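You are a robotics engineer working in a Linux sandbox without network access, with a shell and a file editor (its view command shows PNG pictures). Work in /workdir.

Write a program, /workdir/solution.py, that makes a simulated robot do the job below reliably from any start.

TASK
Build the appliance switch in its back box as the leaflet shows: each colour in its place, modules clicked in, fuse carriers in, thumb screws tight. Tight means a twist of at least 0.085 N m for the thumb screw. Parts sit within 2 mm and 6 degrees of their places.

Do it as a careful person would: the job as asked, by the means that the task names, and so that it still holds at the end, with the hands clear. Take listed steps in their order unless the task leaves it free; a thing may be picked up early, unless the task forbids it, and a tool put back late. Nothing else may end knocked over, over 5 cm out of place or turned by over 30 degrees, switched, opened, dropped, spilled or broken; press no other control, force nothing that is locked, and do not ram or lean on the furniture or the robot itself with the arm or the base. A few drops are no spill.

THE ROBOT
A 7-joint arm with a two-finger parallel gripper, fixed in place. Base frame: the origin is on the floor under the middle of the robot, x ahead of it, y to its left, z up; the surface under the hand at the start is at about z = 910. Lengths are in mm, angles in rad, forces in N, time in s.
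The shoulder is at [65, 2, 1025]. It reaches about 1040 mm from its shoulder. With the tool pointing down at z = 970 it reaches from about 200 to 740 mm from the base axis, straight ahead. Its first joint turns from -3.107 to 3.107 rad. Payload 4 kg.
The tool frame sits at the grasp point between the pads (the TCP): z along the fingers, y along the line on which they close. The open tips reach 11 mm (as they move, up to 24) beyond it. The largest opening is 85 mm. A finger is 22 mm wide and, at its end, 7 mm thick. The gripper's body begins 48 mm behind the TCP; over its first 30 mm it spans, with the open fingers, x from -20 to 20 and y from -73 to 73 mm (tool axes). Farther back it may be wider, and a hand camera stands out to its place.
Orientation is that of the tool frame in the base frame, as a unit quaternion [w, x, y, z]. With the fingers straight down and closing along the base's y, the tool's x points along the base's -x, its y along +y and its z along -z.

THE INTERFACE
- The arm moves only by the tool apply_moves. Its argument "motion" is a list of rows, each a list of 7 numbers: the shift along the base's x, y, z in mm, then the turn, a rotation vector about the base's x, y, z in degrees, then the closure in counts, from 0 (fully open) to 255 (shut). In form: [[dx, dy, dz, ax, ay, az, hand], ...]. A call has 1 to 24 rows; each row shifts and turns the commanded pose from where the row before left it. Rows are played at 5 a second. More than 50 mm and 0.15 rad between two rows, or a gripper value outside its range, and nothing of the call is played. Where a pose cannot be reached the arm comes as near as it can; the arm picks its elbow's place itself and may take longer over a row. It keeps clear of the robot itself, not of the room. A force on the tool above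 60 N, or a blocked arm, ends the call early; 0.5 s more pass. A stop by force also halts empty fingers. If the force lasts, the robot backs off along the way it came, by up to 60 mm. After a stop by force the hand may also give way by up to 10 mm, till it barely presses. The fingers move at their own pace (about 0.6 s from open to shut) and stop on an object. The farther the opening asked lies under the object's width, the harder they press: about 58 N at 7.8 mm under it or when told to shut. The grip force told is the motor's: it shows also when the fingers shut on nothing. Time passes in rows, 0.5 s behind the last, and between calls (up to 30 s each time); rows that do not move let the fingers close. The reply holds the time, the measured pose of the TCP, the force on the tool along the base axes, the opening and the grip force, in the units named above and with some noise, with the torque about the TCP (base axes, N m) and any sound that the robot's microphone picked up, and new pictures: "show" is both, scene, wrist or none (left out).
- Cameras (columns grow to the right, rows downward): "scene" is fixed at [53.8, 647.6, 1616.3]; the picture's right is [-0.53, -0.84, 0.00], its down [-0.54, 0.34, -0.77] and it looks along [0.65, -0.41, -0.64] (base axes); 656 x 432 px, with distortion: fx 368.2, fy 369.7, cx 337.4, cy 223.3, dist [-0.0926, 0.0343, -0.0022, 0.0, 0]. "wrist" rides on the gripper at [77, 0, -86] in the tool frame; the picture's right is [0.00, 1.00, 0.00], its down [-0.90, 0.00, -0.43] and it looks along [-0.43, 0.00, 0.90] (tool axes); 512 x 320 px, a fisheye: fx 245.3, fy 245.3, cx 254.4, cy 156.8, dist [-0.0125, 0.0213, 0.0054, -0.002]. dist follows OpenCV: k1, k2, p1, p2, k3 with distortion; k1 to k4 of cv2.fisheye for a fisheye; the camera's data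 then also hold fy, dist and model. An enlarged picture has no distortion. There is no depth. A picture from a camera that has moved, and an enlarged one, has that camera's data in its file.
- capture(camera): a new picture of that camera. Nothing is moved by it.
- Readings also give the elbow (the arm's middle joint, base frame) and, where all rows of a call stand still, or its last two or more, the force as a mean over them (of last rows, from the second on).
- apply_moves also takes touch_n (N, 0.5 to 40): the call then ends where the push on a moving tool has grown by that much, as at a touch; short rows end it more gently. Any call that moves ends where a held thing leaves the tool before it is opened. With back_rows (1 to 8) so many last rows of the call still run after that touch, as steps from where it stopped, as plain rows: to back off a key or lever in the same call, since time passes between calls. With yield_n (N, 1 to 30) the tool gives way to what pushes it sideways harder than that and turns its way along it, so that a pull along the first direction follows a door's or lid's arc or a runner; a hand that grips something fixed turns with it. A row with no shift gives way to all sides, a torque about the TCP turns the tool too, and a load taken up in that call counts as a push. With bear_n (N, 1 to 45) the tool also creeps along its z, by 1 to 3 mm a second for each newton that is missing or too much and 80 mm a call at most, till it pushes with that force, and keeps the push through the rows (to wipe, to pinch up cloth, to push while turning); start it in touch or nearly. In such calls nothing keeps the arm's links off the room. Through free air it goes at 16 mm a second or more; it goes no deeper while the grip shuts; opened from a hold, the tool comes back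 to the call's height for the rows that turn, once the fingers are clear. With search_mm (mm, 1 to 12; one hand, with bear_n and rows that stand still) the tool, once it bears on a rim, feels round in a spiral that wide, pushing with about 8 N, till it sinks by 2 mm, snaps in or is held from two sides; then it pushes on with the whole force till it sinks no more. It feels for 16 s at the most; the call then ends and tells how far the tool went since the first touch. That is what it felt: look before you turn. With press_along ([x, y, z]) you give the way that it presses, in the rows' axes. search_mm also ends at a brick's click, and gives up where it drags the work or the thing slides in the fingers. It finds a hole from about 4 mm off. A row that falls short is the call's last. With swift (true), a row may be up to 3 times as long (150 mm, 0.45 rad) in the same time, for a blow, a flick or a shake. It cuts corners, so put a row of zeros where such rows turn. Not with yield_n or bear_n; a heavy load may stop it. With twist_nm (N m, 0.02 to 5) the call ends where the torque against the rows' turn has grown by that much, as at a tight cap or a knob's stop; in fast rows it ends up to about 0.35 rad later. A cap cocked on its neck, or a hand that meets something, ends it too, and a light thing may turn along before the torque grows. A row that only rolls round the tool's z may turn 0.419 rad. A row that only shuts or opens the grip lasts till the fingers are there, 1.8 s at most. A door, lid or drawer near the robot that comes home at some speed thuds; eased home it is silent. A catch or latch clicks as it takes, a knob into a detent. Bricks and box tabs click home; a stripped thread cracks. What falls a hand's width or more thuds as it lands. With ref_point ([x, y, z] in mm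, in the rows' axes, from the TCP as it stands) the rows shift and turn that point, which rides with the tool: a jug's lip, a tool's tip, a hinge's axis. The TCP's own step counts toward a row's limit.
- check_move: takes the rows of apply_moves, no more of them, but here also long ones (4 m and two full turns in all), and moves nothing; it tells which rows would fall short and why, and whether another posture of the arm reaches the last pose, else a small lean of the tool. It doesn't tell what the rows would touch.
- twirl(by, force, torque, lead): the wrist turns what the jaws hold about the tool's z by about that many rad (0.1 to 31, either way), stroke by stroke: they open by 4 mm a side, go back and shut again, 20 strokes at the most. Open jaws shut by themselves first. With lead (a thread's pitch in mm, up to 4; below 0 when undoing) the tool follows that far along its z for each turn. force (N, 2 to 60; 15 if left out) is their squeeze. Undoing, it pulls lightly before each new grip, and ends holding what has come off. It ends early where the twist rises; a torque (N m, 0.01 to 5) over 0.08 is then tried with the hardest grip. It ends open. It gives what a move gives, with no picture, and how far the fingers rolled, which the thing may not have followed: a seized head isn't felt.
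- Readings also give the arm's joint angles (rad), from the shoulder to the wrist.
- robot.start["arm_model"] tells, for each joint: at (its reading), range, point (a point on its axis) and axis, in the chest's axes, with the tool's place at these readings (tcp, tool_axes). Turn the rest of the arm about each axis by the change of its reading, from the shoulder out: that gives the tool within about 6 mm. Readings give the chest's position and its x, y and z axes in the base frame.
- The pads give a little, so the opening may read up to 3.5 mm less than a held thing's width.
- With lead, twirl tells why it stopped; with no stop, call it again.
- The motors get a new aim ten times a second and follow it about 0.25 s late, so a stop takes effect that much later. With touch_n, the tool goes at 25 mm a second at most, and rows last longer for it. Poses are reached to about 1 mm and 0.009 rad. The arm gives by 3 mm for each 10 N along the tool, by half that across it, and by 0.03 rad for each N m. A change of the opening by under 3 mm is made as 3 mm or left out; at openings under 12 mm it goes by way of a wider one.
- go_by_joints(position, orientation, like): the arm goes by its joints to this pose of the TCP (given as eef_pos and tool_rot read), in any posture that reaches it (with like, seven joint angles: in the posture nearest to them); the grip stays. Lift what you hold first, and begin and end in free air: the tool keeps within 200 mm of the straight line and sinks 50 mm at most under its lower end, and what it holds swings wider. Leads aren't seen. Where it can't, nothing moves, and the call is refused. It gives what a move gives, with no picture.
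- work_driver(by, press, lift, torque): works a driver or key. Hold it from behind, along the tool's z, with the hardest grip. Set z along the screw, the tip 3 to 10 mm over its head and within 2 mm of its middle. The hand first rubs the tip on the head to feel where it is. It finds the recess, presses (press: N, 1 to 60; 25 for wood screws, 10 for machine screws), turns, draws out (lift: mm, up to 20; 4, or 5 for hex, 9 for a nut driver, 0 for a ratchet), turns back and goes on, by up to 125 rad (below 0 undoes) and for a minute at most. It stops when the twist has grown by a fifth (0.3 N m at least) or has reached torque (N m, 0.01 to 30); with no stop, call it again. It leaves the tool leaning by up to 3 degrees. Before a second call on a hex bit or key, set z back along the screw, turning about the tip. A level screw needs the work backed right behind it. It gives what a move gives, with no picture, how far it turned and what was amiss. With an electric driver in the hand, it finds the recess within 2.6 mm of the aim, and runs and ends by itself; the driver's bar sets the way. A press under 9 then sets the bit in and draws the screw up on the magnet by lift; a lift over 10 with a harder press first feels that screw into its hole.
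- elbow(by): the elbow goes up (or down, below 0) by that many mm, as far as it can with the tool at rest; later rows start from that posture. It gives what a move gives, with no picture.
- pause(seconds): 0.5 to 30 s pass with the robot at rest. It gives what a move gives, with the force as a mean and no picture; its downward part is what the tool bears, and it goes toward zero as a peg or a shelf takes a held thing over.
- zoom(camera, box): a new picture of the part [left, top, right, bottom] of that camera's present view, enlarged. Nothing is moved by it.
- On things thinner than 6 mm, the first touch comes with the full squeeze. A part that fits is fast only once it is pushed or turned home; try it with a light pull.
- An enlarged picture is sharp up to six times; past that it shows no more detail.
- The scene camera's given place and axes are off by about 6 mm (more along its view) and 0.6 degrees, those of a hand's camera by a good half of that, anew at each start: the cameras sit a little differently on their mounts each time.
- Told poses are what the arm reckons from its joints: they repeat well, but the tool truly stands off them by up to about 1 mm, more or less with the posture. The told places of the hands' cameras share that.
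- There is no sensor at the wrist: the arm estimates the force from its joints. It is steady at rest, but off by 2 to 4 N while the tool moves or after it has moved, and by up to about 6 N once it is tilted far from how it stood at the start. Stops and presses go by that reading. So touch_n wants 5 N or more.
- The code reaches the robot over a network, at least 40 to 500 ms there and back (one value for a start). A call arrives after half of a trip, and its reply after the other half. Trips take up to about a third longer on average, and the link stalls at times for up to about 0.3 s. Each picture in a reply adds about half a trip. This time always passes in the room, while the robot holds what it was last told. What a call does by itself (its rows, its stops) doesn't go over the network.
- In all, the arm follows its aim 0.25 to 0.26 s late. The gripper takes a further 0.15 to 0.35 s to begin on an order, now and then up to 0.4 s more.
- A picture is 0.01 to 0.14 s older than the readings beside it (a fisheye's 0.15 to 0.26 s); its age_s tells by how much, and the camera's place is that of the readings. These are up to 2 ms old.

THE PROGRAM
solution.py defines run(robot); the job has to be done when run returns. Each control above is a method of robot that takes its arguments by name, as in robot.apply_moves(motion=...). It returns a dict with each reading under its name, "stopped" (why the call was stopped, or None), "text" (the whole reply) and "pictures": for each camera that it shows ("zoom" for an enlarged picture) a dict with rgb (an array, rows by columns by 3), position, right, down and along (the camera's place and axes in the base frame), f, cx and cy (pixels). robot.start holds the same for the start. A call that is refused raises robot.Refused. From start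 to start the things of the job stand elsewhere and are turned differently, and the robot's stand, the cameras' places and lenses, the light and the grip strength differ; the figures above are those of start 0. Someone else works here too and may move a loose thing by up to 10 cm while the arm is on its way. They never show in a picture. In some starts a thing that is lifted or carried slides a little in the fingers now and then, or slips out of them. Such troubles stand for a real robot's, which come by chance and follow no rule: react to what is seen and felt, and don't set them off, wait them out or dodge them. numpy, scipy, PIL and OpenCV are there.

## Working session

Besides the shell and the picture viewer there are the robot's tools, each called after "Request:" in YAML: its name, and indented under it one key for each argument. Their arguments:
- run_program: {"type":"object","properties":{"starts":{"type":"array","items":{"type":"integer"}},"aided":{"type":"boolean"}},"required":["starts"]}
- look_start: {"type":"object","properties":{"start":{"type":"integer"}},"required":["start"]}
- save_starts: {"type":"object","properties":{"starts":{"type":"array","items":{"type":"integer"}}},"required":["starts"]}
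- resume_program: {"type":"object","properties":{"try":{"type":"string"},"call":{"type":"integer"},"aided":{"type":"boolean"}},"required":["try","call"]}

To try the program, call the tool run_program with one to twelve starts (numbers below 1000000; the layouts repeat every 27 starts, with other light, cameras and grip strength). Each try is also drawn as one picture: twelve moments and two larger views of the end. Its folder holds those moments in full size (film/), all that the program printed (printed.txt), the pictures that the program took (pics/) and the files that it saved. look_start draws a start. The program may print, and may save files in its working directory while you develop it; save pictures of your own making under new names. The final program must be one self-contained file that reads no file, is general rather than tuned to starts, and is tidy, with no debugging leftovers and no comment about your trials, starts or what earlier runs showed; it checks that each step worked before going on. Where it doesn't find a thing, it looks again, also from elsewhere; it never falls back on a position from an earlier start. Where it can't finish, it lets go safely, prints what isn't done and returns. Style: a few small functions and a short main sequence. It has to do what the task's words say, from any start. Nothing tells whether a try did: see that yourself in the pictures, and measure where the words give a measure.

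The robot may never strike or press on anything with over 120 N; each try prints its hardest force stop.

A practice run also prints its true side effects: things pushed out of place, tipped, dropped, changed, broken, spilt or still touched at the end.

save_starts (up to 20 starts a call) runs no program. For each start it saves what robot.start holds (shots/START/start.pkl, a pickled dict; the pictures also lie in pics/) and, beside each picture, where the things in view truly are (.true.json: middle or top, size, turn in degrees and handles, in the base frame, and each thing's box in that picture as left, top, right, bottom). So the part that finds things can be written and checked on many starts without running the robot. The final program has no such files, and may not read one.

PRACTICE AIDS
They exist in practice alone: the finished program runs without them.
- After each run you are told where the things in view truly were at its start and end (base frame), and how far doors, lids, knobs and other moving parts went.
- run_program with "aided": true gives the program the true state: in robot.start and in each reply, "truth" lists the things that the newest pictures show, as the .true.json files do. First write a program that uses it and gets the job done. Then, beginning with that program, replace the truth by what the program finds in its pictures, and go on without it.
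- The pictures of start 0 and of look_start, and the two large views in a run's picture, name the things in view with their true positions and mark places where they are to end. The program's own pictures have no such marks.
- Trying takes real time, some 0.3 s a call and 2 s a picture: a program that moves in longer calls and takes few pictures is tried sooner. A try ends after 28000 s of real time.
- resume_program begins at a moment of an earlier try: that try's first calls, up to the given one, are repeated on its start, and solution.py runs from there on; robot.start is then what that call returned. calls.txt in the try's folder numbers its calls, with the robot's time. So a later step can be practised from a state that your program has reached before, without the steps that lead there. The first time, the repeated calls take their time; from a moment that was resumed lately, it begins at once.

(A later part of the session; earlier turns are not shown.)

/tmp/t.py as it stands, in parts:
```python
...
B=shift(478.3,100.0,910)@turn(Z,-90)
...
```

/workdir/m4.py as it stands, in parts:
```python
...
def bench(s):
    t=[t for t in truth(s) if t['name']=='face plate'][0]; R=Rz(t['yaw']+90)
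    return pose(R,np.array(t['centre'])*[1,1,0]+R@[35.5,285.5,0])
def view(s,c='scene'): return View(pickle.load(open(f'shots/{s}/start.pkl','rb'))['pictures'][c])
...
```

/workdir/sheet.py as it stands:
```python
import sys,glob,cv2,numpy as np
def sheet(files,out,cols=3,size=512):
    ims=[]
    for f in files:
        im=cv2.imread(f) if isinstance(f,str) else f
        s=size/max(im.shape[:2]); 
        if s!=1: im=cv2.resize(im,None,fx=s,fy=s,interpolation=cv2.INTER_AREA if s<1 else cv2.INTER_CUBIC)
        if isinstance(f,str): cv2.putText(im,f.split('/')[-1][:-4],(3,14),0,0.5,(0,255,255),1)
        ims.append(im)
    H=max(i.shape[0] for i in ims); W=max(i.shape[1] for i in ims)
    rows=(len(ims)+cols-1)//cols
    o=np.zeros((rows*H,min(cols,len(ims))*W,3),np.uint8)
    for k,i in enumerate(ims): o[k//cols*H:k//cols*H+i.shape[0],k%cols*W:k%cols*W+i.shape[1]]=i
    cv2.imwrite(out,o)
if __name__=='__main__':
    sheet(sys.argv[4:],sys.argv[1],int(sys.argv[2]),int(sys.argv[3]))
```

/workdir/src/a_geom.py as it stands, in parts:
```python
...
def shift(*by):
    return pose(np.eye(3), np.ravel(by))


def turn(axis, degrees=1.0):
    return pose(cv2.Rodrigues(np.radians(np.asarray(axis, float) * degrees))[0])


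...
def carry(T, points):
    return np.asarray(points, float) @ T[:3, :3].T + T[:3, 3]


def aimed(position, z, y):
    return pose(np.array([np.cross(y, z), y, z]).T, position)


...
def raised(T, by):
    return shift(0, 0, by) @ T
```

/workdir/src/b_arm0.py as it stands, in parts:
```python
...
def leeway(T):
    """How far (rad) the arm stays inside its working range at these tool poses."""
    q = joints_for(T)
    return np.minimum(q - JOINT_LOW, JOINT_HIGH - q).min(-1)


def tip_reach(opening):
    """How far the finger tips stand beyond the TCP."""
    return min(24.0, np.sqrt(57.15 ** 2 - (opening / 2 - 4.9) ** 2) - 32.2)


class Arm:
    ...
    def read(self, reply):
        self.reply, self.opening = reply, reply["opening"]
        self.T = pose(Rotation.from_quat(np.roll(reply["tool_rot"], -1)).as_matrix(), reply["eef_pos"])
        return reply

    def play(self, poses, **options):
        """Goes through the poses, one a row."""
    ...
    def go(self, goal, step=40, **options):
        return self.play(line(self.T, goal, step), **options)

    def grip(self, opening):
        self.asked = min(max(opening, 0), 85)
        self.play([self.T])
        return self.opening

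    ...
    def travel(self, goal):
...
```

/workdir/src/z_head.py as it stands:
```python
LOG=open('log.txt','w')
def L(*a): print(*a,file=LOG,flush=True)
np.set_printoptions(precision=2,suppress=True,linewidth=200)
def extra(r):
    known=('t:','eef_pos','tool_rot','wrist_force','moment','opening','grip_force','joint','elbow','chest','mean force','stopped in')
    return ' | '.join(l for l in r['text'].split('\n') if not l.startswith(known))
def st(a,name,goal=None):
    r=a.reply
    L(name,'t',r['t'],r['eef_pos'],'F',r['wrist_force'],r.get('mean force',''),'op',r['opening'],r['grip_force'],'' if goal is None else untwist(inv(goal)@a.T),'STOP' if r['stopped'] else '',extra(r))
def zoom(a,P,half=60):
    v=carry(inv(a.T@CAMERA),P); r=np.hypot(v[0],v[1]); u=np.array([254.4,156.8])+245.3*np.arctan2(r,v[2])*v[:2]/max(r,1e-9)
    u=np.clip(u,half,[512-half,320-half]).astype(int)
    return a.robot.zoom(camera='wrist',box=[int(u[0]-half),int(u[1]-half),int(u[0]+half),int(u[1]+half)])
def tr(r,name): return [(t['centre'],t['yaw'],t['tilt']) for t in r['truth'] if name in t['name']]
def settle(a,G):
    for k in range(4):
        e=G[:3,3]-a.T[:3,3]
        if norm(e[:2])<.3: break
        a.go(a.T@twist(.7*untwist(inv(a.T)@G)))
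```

View /workdir/v/a.png

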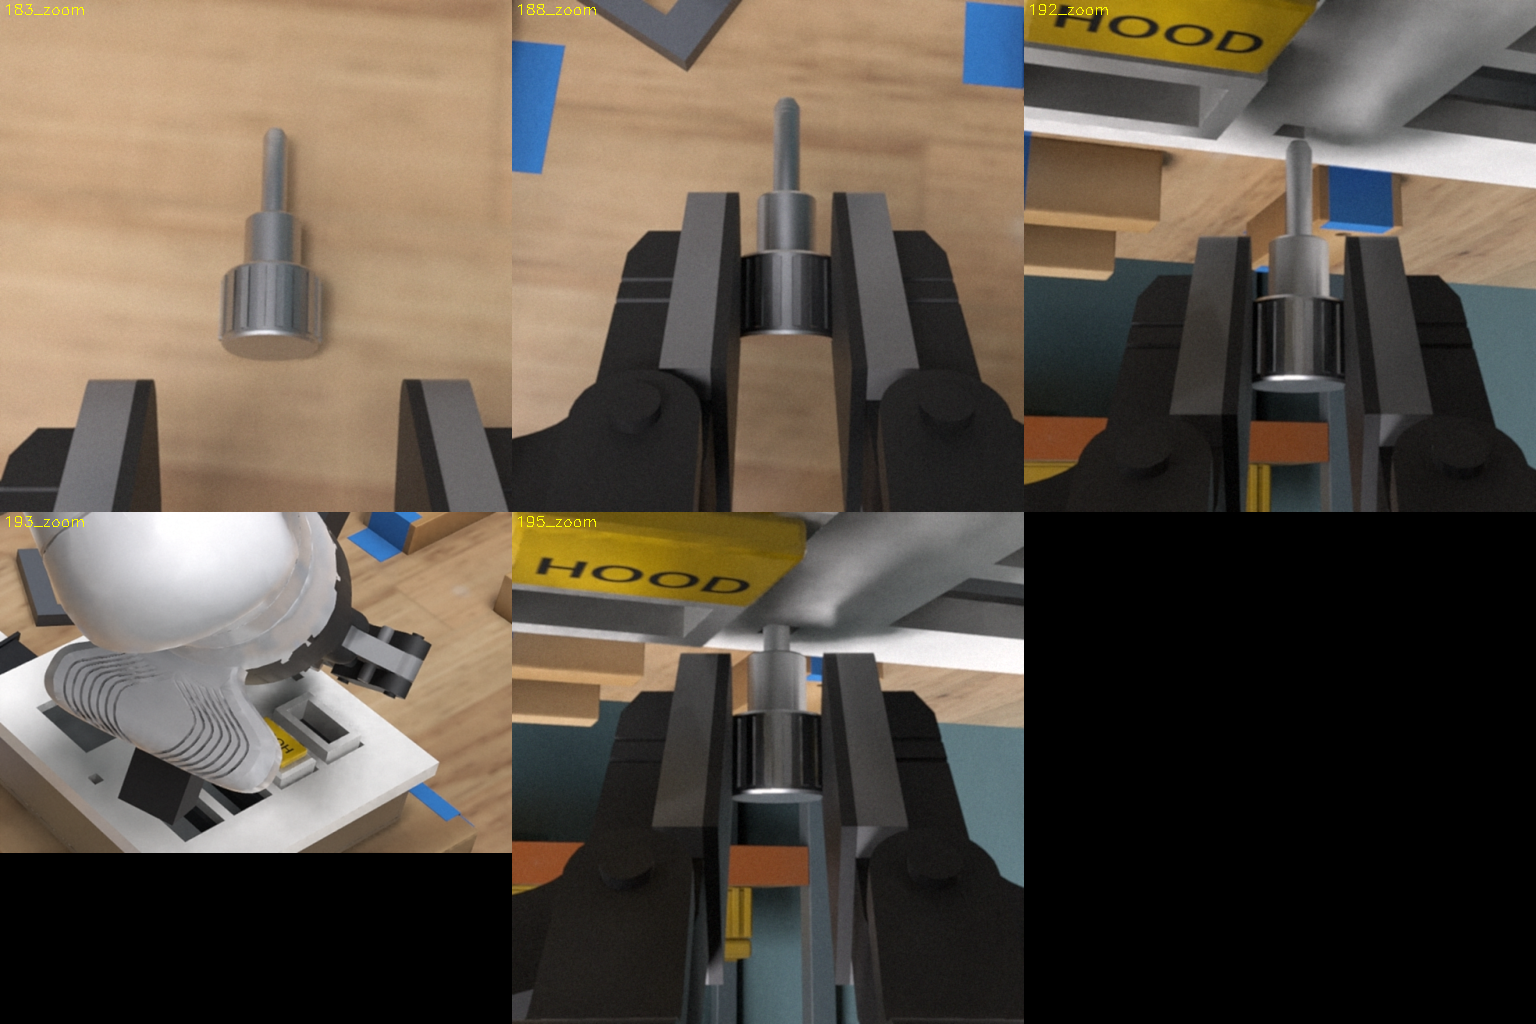

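```bash
cd /workdir; tail -2 runs/011_start0/calls.txt; cat > src/z_exp.py <<'EOF'
def run(robot):
    a=Arm(robot); B=shift(478.3,100.0,910)@turn(Z,-90)
    a.grip(22); a.go(a.T@shift(0,0,-50)); r=zoom(a,carry(B,[60.3,0,70]),60); L(tr(r,'screw'))
    G=B@aimed([60.3,0,47.5+24+tip_reach(14)],-Z,X)
    if leeway(G)<leeway(G@turn(Z,180)): G=G@turn(Z,180)
    a.asked=28; a.go(raised(a.T,30)); a.travel(raised(G,50)); r=zoom(a,carry(B,[60.3,0,70]),60); L(tr(r,'screw'))
    a.go(raised(G,15)); a.go(G); settle(a,G); st(a,'down',G); r=zoom(a,carry(B,[60.3,0,70]),60); L(tr(r,'screw'))
    for k in range(3):
        a.read(robot.twirl(by=12.5,force=15,torque=0.12,lead=0.8)); st(a,'twirl',G); r=zoom(a,carry(B,[60.3,0,70]),60); L(tr(r,'screw'))
EOF
cat src/a_geom.py src/b_arm0.py src/z_head.py src/z_exp.py > solution.py
```

```text
162 233.2 s apply_moves
163 233.3 s zoom
```

Request:
resume_program:
  try: "011_start0"
  call: 163
  aided: true

```text
start 0: the program ran to its end; ended at 415 s after 19 calls; force stops 0; side effects: none; picture: runs/012_start0/film.png
truly, at the start (base frame, mm): grid frame middle [455.0, -44.0, 914.0], turned 7.0 degrees; grid frame middle [606.0, 0.0, 914.0], turned -119.0 degrees; fuse carrier middle [507.0, 324.0, 922.0], turned -101.0 degrees; fuse carrier middle [562.0, 427.0, 922.0], turned -71.0 degrees; fuse carrier middle [498.0, 414.0, 922.0], turned 50.0 degrees; fuse carrier middle [604.0, 470.0, 922.0], turned 12.0 degrees; face plate middle [443.0, -185.0, 936.0], turned -90.0 degrees; red switch module middle [395.0, 443.0, 923.0], turned -43.0 degrees; fuse module middle [360.0, 71.0, 923.0], turned -37.0 degrees; blue switch module middle [596.0, 355.0, 923.0], turned 116.0 degrees; fuse module middle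 [564.0, 233.0, 923.0], turned -36.0 degrees; green switch module middle [464.0, 480.0, 923.0], turned 85.0 degrees; fuse module middle [588.0, 121.0, 923.0], turned -173.0 degrees; yellow switch module middle [407.0, 345.0, 923.0], turned -31.0 degrees; fuse module middle [442.0, 240.0, 923.0], turned 148.0 degrees; thumb screw middle [490.0, -75.0, 917.0], turned -83.0 degrees
truly, at the end (base frame, mm): grid frame middle [448.0, 100.0, 956.0], turned -90.0 degrees; grid frame middle [606.0, 0.0, 914.0], turned -119.0 degrees; fuse carrier middle [507.0, 324.0, 922.0], turned -101.0 degrees; fuse carrier middle [562.0, 427.0, 922.0], turned -71.0 degrees; fuse carrier middle [498.0, 414.0, 922.0], turned 50.0 degrees; fuse carrier middle [604.0, 470.0, 922.0], turned 12.0 degrees; face plate middle [478.0, 99.0, 964.0], turned -90.0 degrees; red switch module middle [395.0, 443.0, 923.0], turned -43.0 degrees; fuse module middle [360.0, 71.0, 923.0], turned -37.0 degrees; blue switch module middle [596.0, 355.0, 923.0], turned 116.0 degrees; fuse module middle [564.0, 233.0, 923.0], turned -36.0 degrees; green switch module middle [464.0, 480.0, 923.0], turned 85.0 degrees; fuse module middle [588.0, 121.0, 923.0], turned -173.0 degrees; yellow switch module middle [448.0, 86.0, 958.0], turned -90.0 degrees; fuse module middle [448.0, 58.0, 956.0], turned 90.0 degrees; thumb screw middle [478.0, 39.0, 970.0], turned 91.0 degrees
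```

```bash
cd /workdir; d=$(ls -d runs/*_start0 | tail -1); echo $d; cut -c1-560 $d/log.txt; python3 sheet.py v/a.png 3 400 $(ls $d/pics/*.png | tail -6)
```

```text
runs/012_start0
[([478.0, 39.0, 975.0], 80.0, 0)]
[([478.0, 39.0, 975.0], 80.0, 0)]
down t 245.9 [477.5, 39.9, 1005.8] F [0.5, 0.7, 0.6]  op 28.3 0.1 [-0.8  -0.2  -0.3   0.    0.   -0.11]  
[([478.0, 39.0, 975.0], 80.0, 0)]
twirl t 304.6 [477.9, 39.2, 1005.5] F [1.2, 0.4, 1.3] [1.24, 0.64, 0.93] op 21.6 0.1 [-0.4   0.5   0.   -0.23 -0.46 -2.75]  fingers rolled: 12.497 | strokes: 6
[([478.0, 39.0, 973.0], 82.0, 0)]
twirl t 363.0 [478.4, 39.3, 1003.7] F [0.4, 1.3, 1.1] [0.55, 1.22, 1.02] op 21.6 0.1 [ 0.1   0.4   1.8  -0.46 -0.57 -6.19]  fingers rolled: 12.497 | strokes: 6
[([478.0, 39.0, 972.0], 86.0, 0)]
twirl t 414.7 [478.4, 39.6, 1001.8] F [0.3, 0.0, 2.0] [0.34, -0.21, 1.66] op 21.6 0.0 [  0.1    0.1    3.7   -1.88  -0.   170.23]  fingers rolled: 12.497 | strokes: 5
[([478.0, 39.0, 970.0], 91.0, 0)]
```

View /workdir/v/a.png

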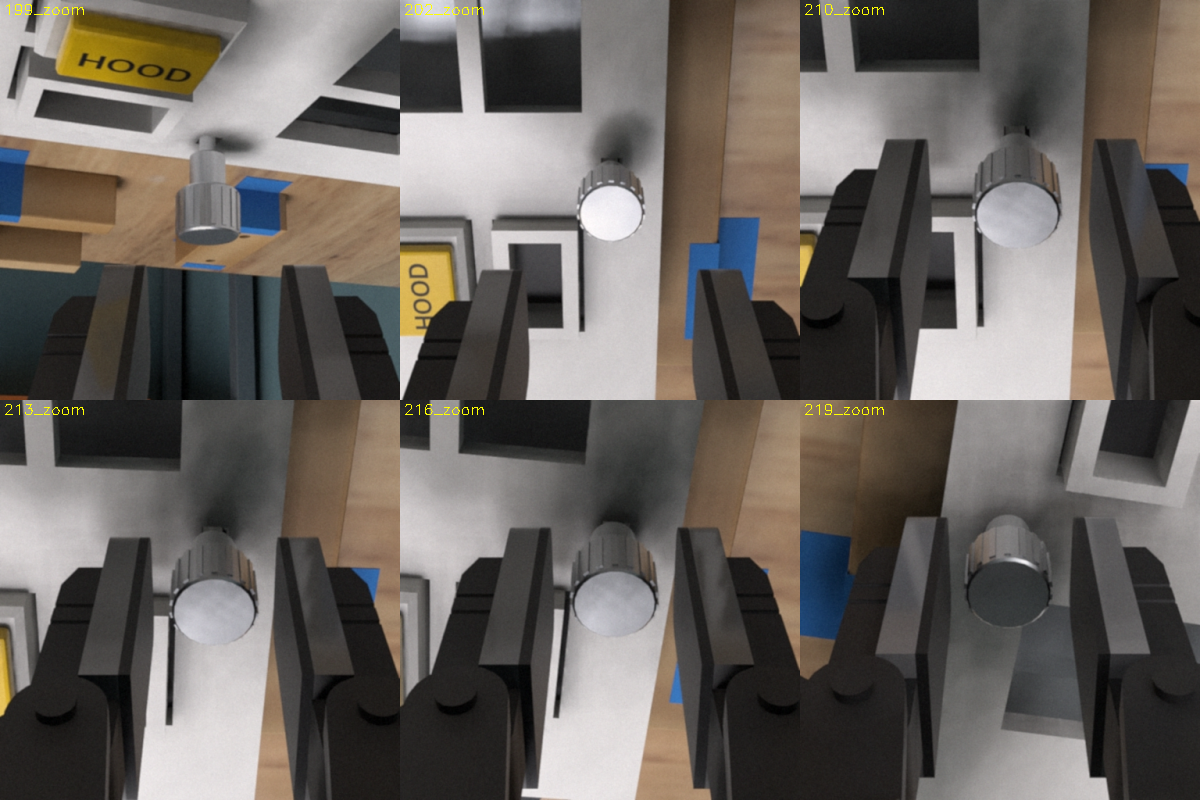

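```bash
cd /workdir; tail -2 runs/012_start0/calls.txt; cat > src/z_exp.py <<'EOF'
def run(robot):
    a=Arm(robot); B=shift(478.3,100.0,910)@turn(Z,-90); G=a.T
    for k in range(2):
        a.read(robot.twirl(by=12.5,force=15,torque=0.12,lead=0.8)); st(a,'twirl',G); L(a.reply['text']); L({k:v for k,v in a.reply.items() if k not in ('truth','text','pictures')}); r=zoom(a,carry(B,[60.3,0,70]),60); L(tr(r,'screw'))
    a.asked=a.opening; a.go(raised(a.T,60))
    C=shift(507,324,910)@turn(Z,-101)
    g=max((aimed([0,0,15+tip_reach(24)],-Z,s*Y) for s in (1,-1)),key=lambda g:leeway(C@g))
    a.asked=38; a.travel(raised(C@g,110)); a.go(raised(C@g,45)); r=zoom(a,C[:3,3],60); a.go(C@g); a.grip(0); st(a,'grip',C@g); g=inv(C)@a.T
    a.go(raised(a.T,110),step=15); D=max((B@shift(42,-31,64)@turn(Z,y) for y in (0,180)),key=lambda D:leeway(D@g))
    a.travel(raised(D@g,50)); a.go(raised(D@g,4)); settle(a,raised(D@g,4)); r=zoom(a,D[:3,3],60); L(tr(r,'carr'),tr(r,'fuse mod'))
    a.go(raised(D@g,-16),step=1.5,touch_n=5); st(a,'touch',D@g); r=zoom(a,D[:3,3],60); L(tr(r,'carr'))
    for f in (10,20,30):
        a.play([a.T]*8,bear_n=f); st(a,'bear',D@g)
    a.play([a.T]*4,bear_n=2); r=zoom(a,D[:3,3],60); L(tr(r,'carr'))
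    a.grip(34); a.go(raised(a.T,30)); r=zoom(a,D[:3,3],60); L(tr(r,'carr'))
EOF
cat src/a_geom.py src/b_arm0.py src/z_head.py src/z_exp.py > solution.py
```

```text
181 414.7 s twirl
182 414.8 s zoom
```

Request:
resume_program:
  try: "012_start0"
  call: 182
  aided: true

```text
start 0: the program ran to its end; ended at 473 s after 24 calls; force stops 0; side effects: none; picture: runs/013_start0/film.png
truly, at the start (base frame, mm): grid frame middle [455.0, -44.0, 914.0], turned 7.0 degrees; grid frame middle [606.0, 0.0, 914.0], turned -119.0 degrees; fuse carrier middle [507.0, 324.0, 922.0], turned -101.0 degrees; fuse carrier middle [562.0, 427.0, 922.0], turned -71.0 degrees; fuse carrier middle [498.0, 414.0, 922.0], turned 50.0 degrees; fuse carrier middle [604.0, 470.0, 922.0], turned 12.0 degrees; face plate middle [443.0, -185.0, 936.0], turned -90.0 degrees; red switch module middle [395.0, 443.0, 923.0], turned -43.0 degrees; fuse module middle [360.0, 71.0, 923.0], turned -37.0 degrees; blue switch module middle [596.0, 355.0, 923.0], turned 116.0 degrees; fuse module middle [564.0, 233.0, 923.0], turned -36.0 degrees; green switch module middle [464.0, 480.0, 923.0], turned 85.0 degrees; fuse module middle [588.0, 121.0, 923.0], turned -173.0 degrees; yellow switch module middle [407.0, 345.0, 923.0], turned -31.0 degrees; fuse module middle [442.0, 240.0, 923.0], turned 148.0 degrees; thumb screw middle [490.0, -75.0, 917.0], turned -83.0 degrees
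truly, at the end (base frame, mm): grid frame middle [448.0, 100.0, 956.0], turned -90.0 degrees; grid frame middle [606.0, 0.0, 914.0], turned -119.0 degrees; fuse carrier middle [448.0, 58.0, 974.0], turned -90.0 degrees; fuse carrier middle [562.0, 427.0, 922.0], turned -71.0 degrees; fuse carrier middle [498.0, 414.0, 922.0], turned 50.0 degrees; fuse carrier middle [604.0, 470.0, 922.0], turned 12.0 degrees; face plate middle [478.0, 99.0, 964.0], turned -90.0 degrees; red switch module middle [395.0, 443.0, 923.0], turned -43.0 degrees; fuse module middle [360.0, 71.0, 923.0], turned -37.0 degrees; blue switch module middle [596.0, 355.0, 923.0], turned 116.0 degrees; fuse module middle [564.0, 233.0, 923.0], turned -36.0 degrees; green switch module middle [464.0, 480.0, 923.0], turned 85.0 degrees; fuse module middle [588.0, 121.0, 923.0], turned -173.0 degrees; yellow switch module middle [448.0, 86.0, 958.0], turned -90.0 degrees; fuse module middle [448.0, 58.0, 956.0], turned 90.0 degrees; thumb screw middle [478.0, 39.0, 970.0], turned 69.0 degrees
```

```bash
cd /workdir; d=$(ls -d runs/*_start0 | tail -1); echo $d; cut -c1-760 $d/log.txt; python3 sheet.py v/a.png 3 400 $(ls $d/pics/*.png | tail -6)
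```

```text
runs/013_start0
twirl t 426.4 [478.5, 39.0, 1001.9] F [1.2, 0.3, 0.3] [1.22, 0.21, 0.38] op 21.6 0.1 [-0.01 -0.51 -0.1  -0.12 -0.12 11.93] STOP fingers rolled: 0.035 | strokes: 2 | stopped: the twist at the wrist rose to the torque asked for
t: 426.4
eef_pos: [478.5, 39.0, 1001.9]
tool_rot: [-0.01, 0.019, 1.0, 0.0]
wrist_force: [1.2, 0.3, 0.3]
mean force: [1.22, 0.21, 0.38]
moment: [0.01, 0.12, 0.02]
opening: 21.6
grip_force: 0.1
joint angles: [0.836, 0.48, 1.127, 1.641, -0.44, 1.33, -2.815]
elbow: [200.1, 142.0, 1394.9]
chest position: [-0.0, 0.3, 1024.7]
chest axes: [[1.0, 0.0, 0.0], [0.0, 1.0, 0.0], [0.0, 0.0, 1.0]]
fingers rolled: 0.035
strokes: 2
stopped: the twist at the wrist rose to the torque asked for
{'stopped': 'the twist at the wrist rose to the torque asked for', 't': 426.4, 'eef_pos': [478.5, 39.0, 1001.9], 'tool_rot': [-0.01, 0.019, 1.0, 0.0], 'wrist_force': [1.2, 0.3, 0.3], 'mean force': [1.22, 0.21, 0.38], 'moment': [0.01, 0.12, 0.02], 'opening': 21.6, 'grip_force': 0.1, 'joint angles': [0.836, 0.48, 1.127, 1.641, -0.44, 1.33, -2.815], 'elbow': [200.1, 142.0, 1394.9], 'chest position': [-0.0, 0.3, 1024.7], 'chest axes': [[1.0, 0.0, 0.0], [0.0, 1.0, 0.0], [0.0, 0.0, 1.0]], 'fingers rolled': 0.035, 'strokes': 2}
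[([478.0, 39.0, 970.0], 78.0, 0)]
twirl t 447.4 [478.3, 39.0, 1002.2] F [1.1, 0.0, -0.3] [1.06, -0.1, -0.24] op 21.6 0.0 [   0.19   -0.48   -0.4     0.16   -0.32 -158.31] STOP fingers rolled: 0.035 | strokes: 2 | stopped: the twist at the wrist rose to the torque asked for
t: 447.4
eef_pos: [478.3, 39.0, 1002.2]
tool_rot: [0.0, 0.995, -0.104, -0.01]
wrist_force: [1.1, 0.0, -0.3]
mean force: [1.06, -0.1, -0.24]
moment: [0.02, 0.17, 0.13]
opening: 21.6
grip_force: 0.0
joint angles: [0.368, 0.326, 0.382, 1.628, -0.129, 1.232, -0.166]
elbow: [189.9, 44.0, 1423.0]
chest position: [-0.0, 0.3, 1024.7]
chest axes: [[1.0, 0.0, 0.0], [0.0, 1.0, 0.0], [0.0, 0.0, 1.0]]
fingers rolled: 0.035
strokes: 2
stopped: the twist at the wrist rose to the torque asked for
{'stopped': 'the twist at the wrist rose to the torque asked for', 't': 447.4, 'eef_pos': [478.3, 39.0, 1002.2], 'tool_rot': [0.0, 0.995, -0.104, -0.01], 'wrist_force': [1.1, 0.0, -0.3], 'mean force': [1.06, -0.1, -0.24], 'moment': [0.02, 0.17, 0.13], 'opening': 21.6, 'grip_force': 0.0, 'joint angles': [0.368, 0.326, 0.382, 1.628, -0.129, 1.232, -0.166], 'elbow': [189.9, 44.0, 1423.0], 'chest position': [-0.0, 0.3, 1024.7], 'chest axes': [[1.0, 0.0, 0.0], [0.0, 1.0, 0.0], [0.0, 0.0, 1.0]], 'fingers rolled': 0.035, 'strokes': 2}
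[([478.0, 39.0, 970.0], 69.0, 0)]
grip t 454.5 [507.2, 324.5, 948.5] F [0.8, -0.2, 0.5] [0.92, -0.09, 0.44] op 23.9 57.6 [0.53 0.1  0.5  0.09 0.07 0.03]  
[([447.0, 59.0, 991.0], -90.0, 0), ([562.0, 427.0, 922.0], -71.0, 0), ([498.0, 414.0, 922.0], 50.0, 0), ([604.0, 470.0, 922.0], 12.0, 0)] [([360.0, 71.0, 923.0], -37.0, 84), ([564.0, 233.0, 923.0], -36.0, 84), ([588.0, 121.0, 923.0], -173.0, 86), ([448.0, 58.0, 956.0], 90.0, 0)]
touch t 462.2 [447.4, 58.5, 1011.1] F [1.4, 0.2, 1.2]  op 23.9 57.7 [-0.03  0.    1.4  -0.33  0.17  0.13] STOP 
[([447.0, 59.0, 985.0], -90.0, 0), ([562.0, 427.0, 922.0], -71.0, 0), ([498.0, 414.0, 922.0], 50.0, 0), ([604.0, 470.0, 922.0], 12.0, 0)]
bear t 464.5 [447.6, 58.4, 1000.5] F [0.4, -0.3, 5.5] [0.34, 0.0, 4.97] op 23.9 57.6 [-0.14  0.22 12.   -0.41  0.09  0.13]  
bear t 466.7 [447.8, 58.3, 1000.4] F [-2.1, -0.8, 20.7] [-2.0, -0.87, 18.67] op 23.9 57.6 [-0.24  0.42 12.1  -0.33  0.17  0.13]  
bear t 468.8 [448.0, 58.3, 1000.2] F [-5.0, -1.6, 30.3] [-4.75, -1.4, 29.02] op 23.9 57.6 [-0.24  0.62 12.3  -0.49  0.17  0.13]  
[([448.0, 59.0, 974.0], -90.0, 0), ([562.0, 427.0, 922.0], -71.0, 0), ([498.0, 414.0, 922.0], 50.0, 0), ([604.0, 470.0, 922.0], 12.0, 0)]
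[([448.0, 58.0, 974.0], -90.0, 0), ([562.0, 427.0, 922.0], -71.0, 0), ([498.0, 414.0, 922.0], 50.0, 0), ([604.0, 470.0, 922.0], 12.0, 0)]
```

View /workdir/v/a.png

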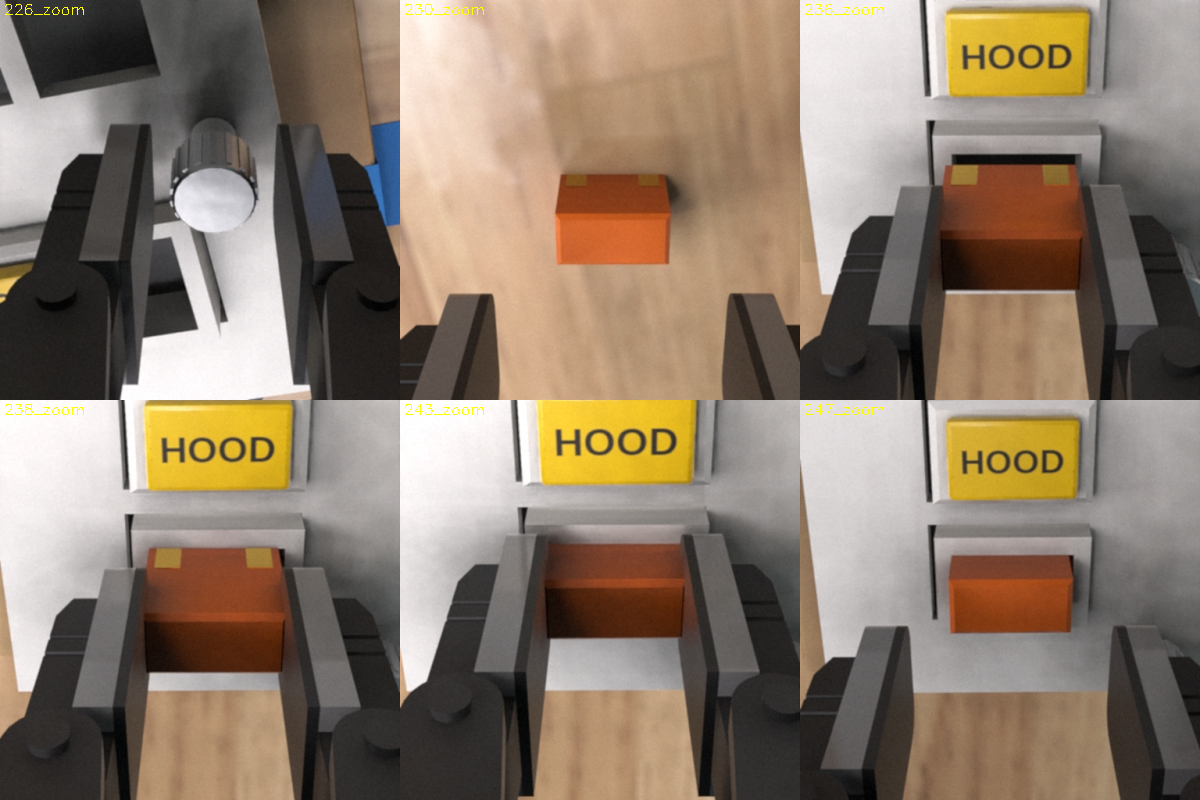

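```bash
cd /workdir
cat > src/z_exp.py <<'EOF'
def run(robot):
    a=Arm(robot); B=shift(478.3,100.0,910)@turn(Z,-90); G=a.T
    for tq in (0.05,0.07,0.085,0.085,0.1,0.12,0.12,0.15,0.2,0.25,0.3,0.4,0.6):
        a.read(robot.twirl(by=1.5,force=15,torque=tq,lead=0.8)); x=extra(a.reply); m=a.reply['moment']; r=robot.zoom(camera='wrist',box=[200,100,300,200]); L(tq,a.reply['t'],tr(r,'screw'),m,x)
EOF
cat src/a_geom.py src/b_arm0.py src/z_head.py src/z_exp.py > solution.py
```

```text
(no output)
```

Request:
resume_program:
  try: "012_start0"
  call: 182
  aided: true

```text
start 0: the program ran to its end; ended at 599 s after 26 calls; force stops 0; side effects: none; picture: runs/014_start0/film.png
truly, at the start (base frame, mm): grid frame middle [455.0, -44.0, 914.0], turned 7.0 degrees; grid frame middle [606.0, 0.0, 914.0], turned -119.0 degrees; fuse carrier middle [507.0, 324.0, 922.0], turned -101.0 degrees; fuse carrier middle [562.0, 427.0, 922.0], turned -71.0 degrees; fuse carrier middle [498.0, 414.0, 922.0], turned 50.0 degrees; fuse carrier middle [604.0, 470.0, 922.0], turned 12.0 degrees; face plate middle [443.0, -185.0, 936.0], turned -90.0 degrees; red switch module middle [395.0, 443.0, 923.0], turned -43.0 degrees; fuse module middle [360.0, 71.0, 923.0], turned -37.0 degrees; blue switch module middle [596.0, 355.0, 923.0], turned 116.0 degrees; fuse module middle [564.0, 233.0, 923.0], turned -36.0 degrees; green switch module middle [464.0, 480.0, 923.0], turned 85.0 degrees; fuse module middle [588.0, 121.0, 923.0], turned -173.0 degrees; yellow switch module middle [407.0, 345.0, 923.0], turned -31.0 degrees; fuse module middle [442.0, 240.0, 923.0], turned 148.0 degrees; thumb screw middle [490.0, -75.0, 917.0], turned -83.0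 degrees
truly, at the end (base frame, mm): grid frame middle [448.0, 100.0, 956.0], turned -90.0 degrees; grid frame middle [606.0, 0.0, 914.0], turned -119.0 degrees; fuse carrier middle [507.0, 324.0, 922.0], turned -101.0 degrees; fuse carrier middle [562.0, 427.0, 922.0], turned -71.0 degrees; fuse carrier middle [498.0, 414.0, 922.0], turned 50.0 degrees; fuse carrier middle [604.0, 470.0, 922.0], turned 12.0 degrees; face plate middle [478.0, 99.0, 964.0], turned -90.0 degrees; red switch module middle [395.0, 443.0, 923.0], turned -43.0 degrees; fuse module middle [360.0, 71.0, 923.0], turned -37.0 degrees; blue switch module middle [596.0, 355.0, 923.0], turned 116.0 degrees; fuse module middle [564.0, 233.0, 923.0], turned -36.0 degrees; green switch module middle [464.0, 480.0, 923.0], turned 85.0 degrees; fuse module middle [588.0, 121.0, 923.0], turned -173.0 degrees; yellow switch module middle [448.0, 86.0, 958.0], turned -90.0 degrees; fuse module middle [448.0, 58.0, 956.0], turned 90.0 degrees; thumb screw middle [478.0, 39.0, 970.0], turned 29.0 degrees
```

```bash
cd /workdir; d=$(ls -d runs/*_start0 | tail -1); echo $d; cut -c1-760 $d/log.txt
```

```text
runs/014_start0
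0.05 426.4 [([478.0, 39.0, 970.0], 84.0, 0)] [-0.03, 0.4, 0.04] fingers rolled: 0.035 | strokes: 2 | stopped: the twist at the wrist rose to the torque asked for
0.07 438.1 [([478.0, 39.0, 970.0], 79.0, 0)] [0.04, 0.23, -0.11] fingers rolled: 0.017 | strokes: 2 | stopped: the twist at the wrist rose to the torque asked for
0.085 455.2 [([478.0, 39.0, 970.0], 73.0, 0)] [-0.04, 0.04, -0.02] fingers rolled: 0.035 | strokes: 2 | stopped: the twist at the wrist rose to the torque asked for
0.085 466.6 [([478.0, 39.0, 970.0], 72.0, 0)] [-0.09, 0.22, -0.01] fingers rolled: 0.0 | strokes: 2 | stopped: the twist at the wrist rose to the torque asked for
0.1 484.7 [([478.0, 39.0, 970.0], 71.0, 0)] [0.02, -0.06, -0.03] fingers rolled: 0.0 | strokes: 2 | stopped: the twist at the wrist rose to the torque asked for
0.12 496.2 [([478.0, 39.0, 970.0], 69.0, 0)] [-0.06, 0.15, -0.01] fingers rolled: 0.017 | strokes: 2 | stopped: the twist at the wrist rose to the torque asked for
0.12 507.4 [([478.0, 39.0, 970.0], 68.0, 0)] [-0.01, 0.27, -0.08] fingers rolled: 0.017 | strokes: 2 | stopped: the twist at the wrist rose to the torque asked for
0.15 518.7 [([478.0, 39.0, 970.0], 65.0, 0)] [0.02, 0.39, -0.04] fingers rolled: 0.017 | strokes: 2 | stopped: the twist at the wrist rose to the torque asked for
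0.2 531.6 [([478.0, 39.0, 970.0], 53.0, 0)] [-0.19, 0.0, -0.01] fingers rolled: 0.209 | strokes: 2 | stopped: the twist at the wrist rose to the torque asked for
0.25 548.4 [([478.0, 39.0, 970.0], 42.0, 0)] [-0.05, 0.24, -0.02] fingers rolled: 1.501 | strokes: 2
0.3 564.4 [([478.0, 39.0, 970.0], 36.0, 0)] [-0.15, 0.16, -0.1] fingers rolled: 1.501 | strokes: 2
0.4 584.9 [([478.0, 39.0, 970.0], 33.0, 0)] [-0.02, 0.02, 0.04] fingers rolled: 1.501 | strokes: 2
0.6 598.7 [([478.0, 39.0, 970.0], 29.0, 0)] [-0.05, 0.03, -0.14] fingers rolled: 1.501 | strokes: 2
```

```bash
cd /workdir
python3 - <<'EOF'
import pickle,cv2,numpy as np
from sheet import sheet
ims=[]
for s in (2,3,4,5,6,7,8,10,11):
    im=pickle.load(open(f'shots/{s}/start.pkl','rb'))['pictures']['scene']['rgb'][:,:,::-1].copy(); cv2.putText(im,str(s),(5,25),0,1,(0,255,255),2); ims.append(im)
sheet(ims,'v/a.png',3,656)
EOF
```

```text
(no output)
```

View /workdir/v/a.png

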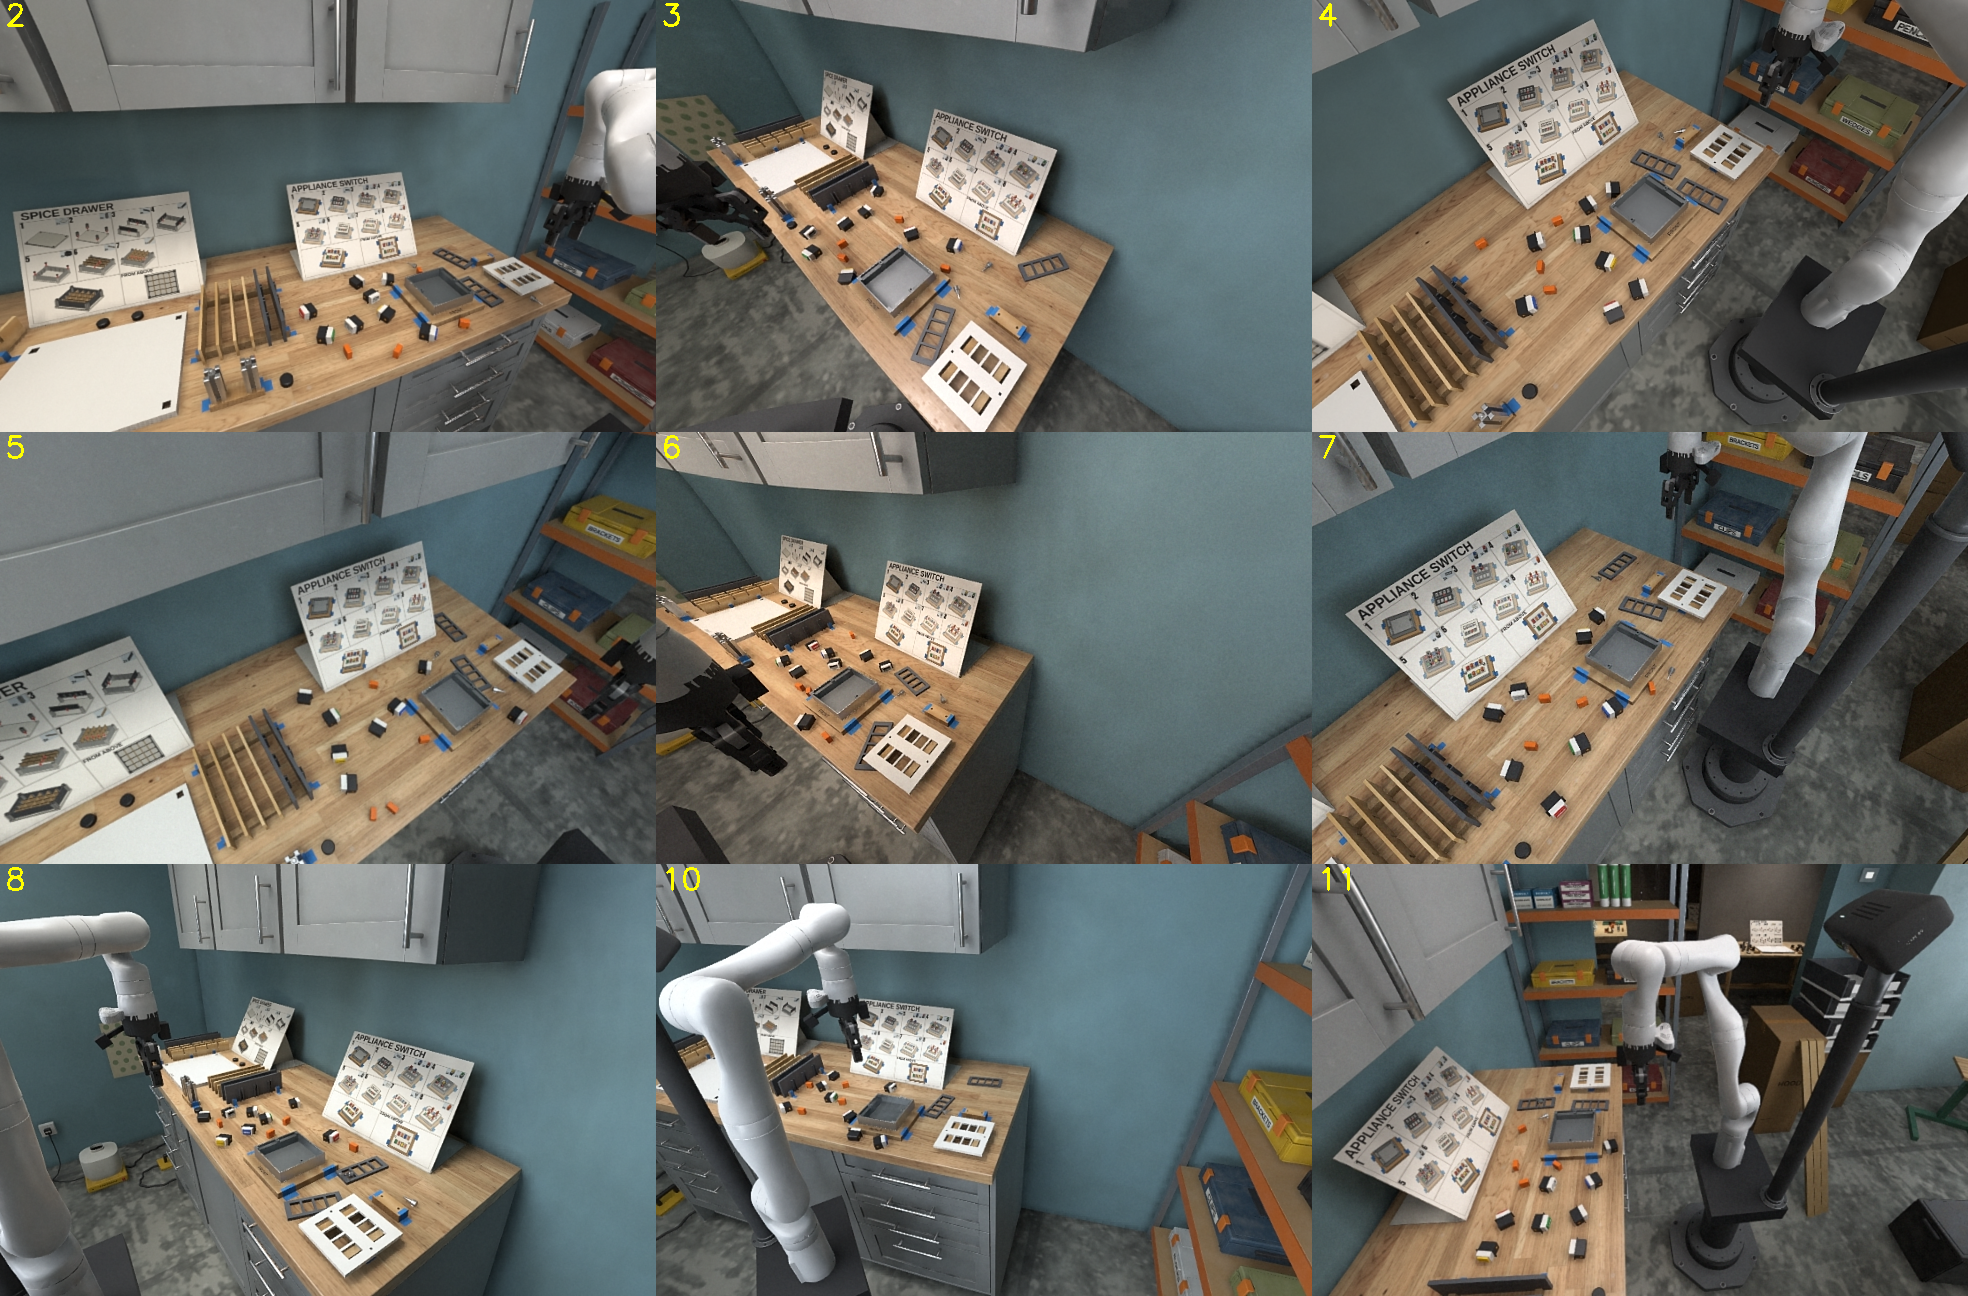

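```bash
cd /workdir; cat > /tmp/c.py <<'EOF'
import sys; sys.path.insert(0,'/workdir')
from m4 import *
pts={2:[(0,110),(340,101),(505,101)],3:[(431,51),(194,22)],5:[(0,208),(370,88),(550,43)],6:[(272,62),(64,46)],8:[(385,99),(178,86)],10:[(324,89)],11:[(0,226),(188,101)]}
def line(pts):
    A=[];b=[];R=[]
    for s,L in pts.items():
        v=view(s); B=inv(bench(s)); e=carry(B,v.eye)
        for u in L:
            r=B[:3,:3]@v.ray(np.array(u,float)); n=np.array([-r[2],r[0]]); n/=np.linalg.norm(n); A.append(n); b.append(n@e[[0,2]]); R.append((s,e,r))
    A=np.array(A);b=np.array(b); x=np.linalg.lstsq(A,b,rcond=None)[0]; print('y,z',x-[0,910],'res',A@x-b)
    for s,e,r in R:
        t=((x-e[[0,2]])@r[[0,2]])/(r[[0,2]]@r[[0,2]]); print(s,round(-(e+t*r)[1]),end='; ')
    print()
line(pts)
print('leaflet top'); line({2:[(287,178),(402,173)],3:[(279,109),(401,150)],4:[(135,95),(281,19)],5:[(290,144),(423,109)],6:[(229,129),(326,151)],7:[(33,182),(204,77)],8:[(352,168),(474,199)],11:[(127,182),(23,305)]})
for s,L in {2:[(301,281),(416,270)],3:[(260,204),(360,254)],4:[(212,208),(327,108)],5:[(325,259),(443,184)],6:[(219,206),(304,245)],7:[(139,287),(264,180)],8:[(322,253),(433,307)],11:[(155,355),(201,231)]}.items():
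    v=view(s); print(s,[(carry(inv(bench(s)),v.hit(np.array(u,float),910))[[1,0]]*[-1,1]).round() for u in L])
print('table corner back right',[(carry(inv(bench(s)),view(s).hit(np.array(u,float),910))[[1,0]]*[-1,1]).round() for s,u in ((3,(458,248)),(6,(378,224)),(8,(522,306)),(10,(373,204)),(7,(272,96)))])
print('front right',[(carry(inv(bench(s)),view(s).hit(np.array(u,float),910))[[1,0]]*[-1,1]).round() for s,u in ((6,(264,392)),(10,(340,312)),(5,(571,241)),(2,(571,293)))])
EOF
python3 /tmp/c.py
```

```text
y,z [138.18 511.58] res [-10.68  -9.78 -10.24   7.74  12.18  -7.28  -6.02   7.15  -0.41  -5.77   9.75  13.97   6.09 -18.34  11.06]
2 -825; 2 -250; 2 262; 3 288; 3 -78; 5 -661; 5 -239; 5 212; 6 309; 6 -433; 8 177; 8 -1236; 10 283; 11 -401; 11 117; 
leaflet top
y,z [389.68 265.37] res [-18.9    8.43  10.65   4.72 -13.21  -6.18 -20.83  10.21  -2.06  -0.31   4.9   10.15  16.46  -0.88  -8.4    5.06]
2 -330; 2 102; 3 -224; 3 183; 4 -181; 4 237; 5 -261; 5 167; 6 -181; 6 240; 7 -352; 7 80; 8 -195; 8 253; 11 144; 11 -290; 
2 [array([-345.,  226.]), array([ 27., 141.])]
3 [array([-201.,  217.]), array([180., 256.])]
4 [array([-188.,  260.]), array([297., 294.])]
5 [array([-271.,  240.]), array([241., 282.])]
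6 [array([-194.,  256.]), array([234., 249.])]
7 [array([-357.,  247.]), array([ 61., 226.])]
8 [array([-152.,  221.]), array([256., 273.])]
11 [array([-258.,  256.]), array([234., 272.])]
table corner back right [array([395., 446.]), array([402., 466.]), array([406., 456.]), array([390., 439.]), array([395., 479.])]
front right [array([ 405., -131.]), array([ 405., -155.]), array([ 394., -120.]), array([ 398., -147.])]
```

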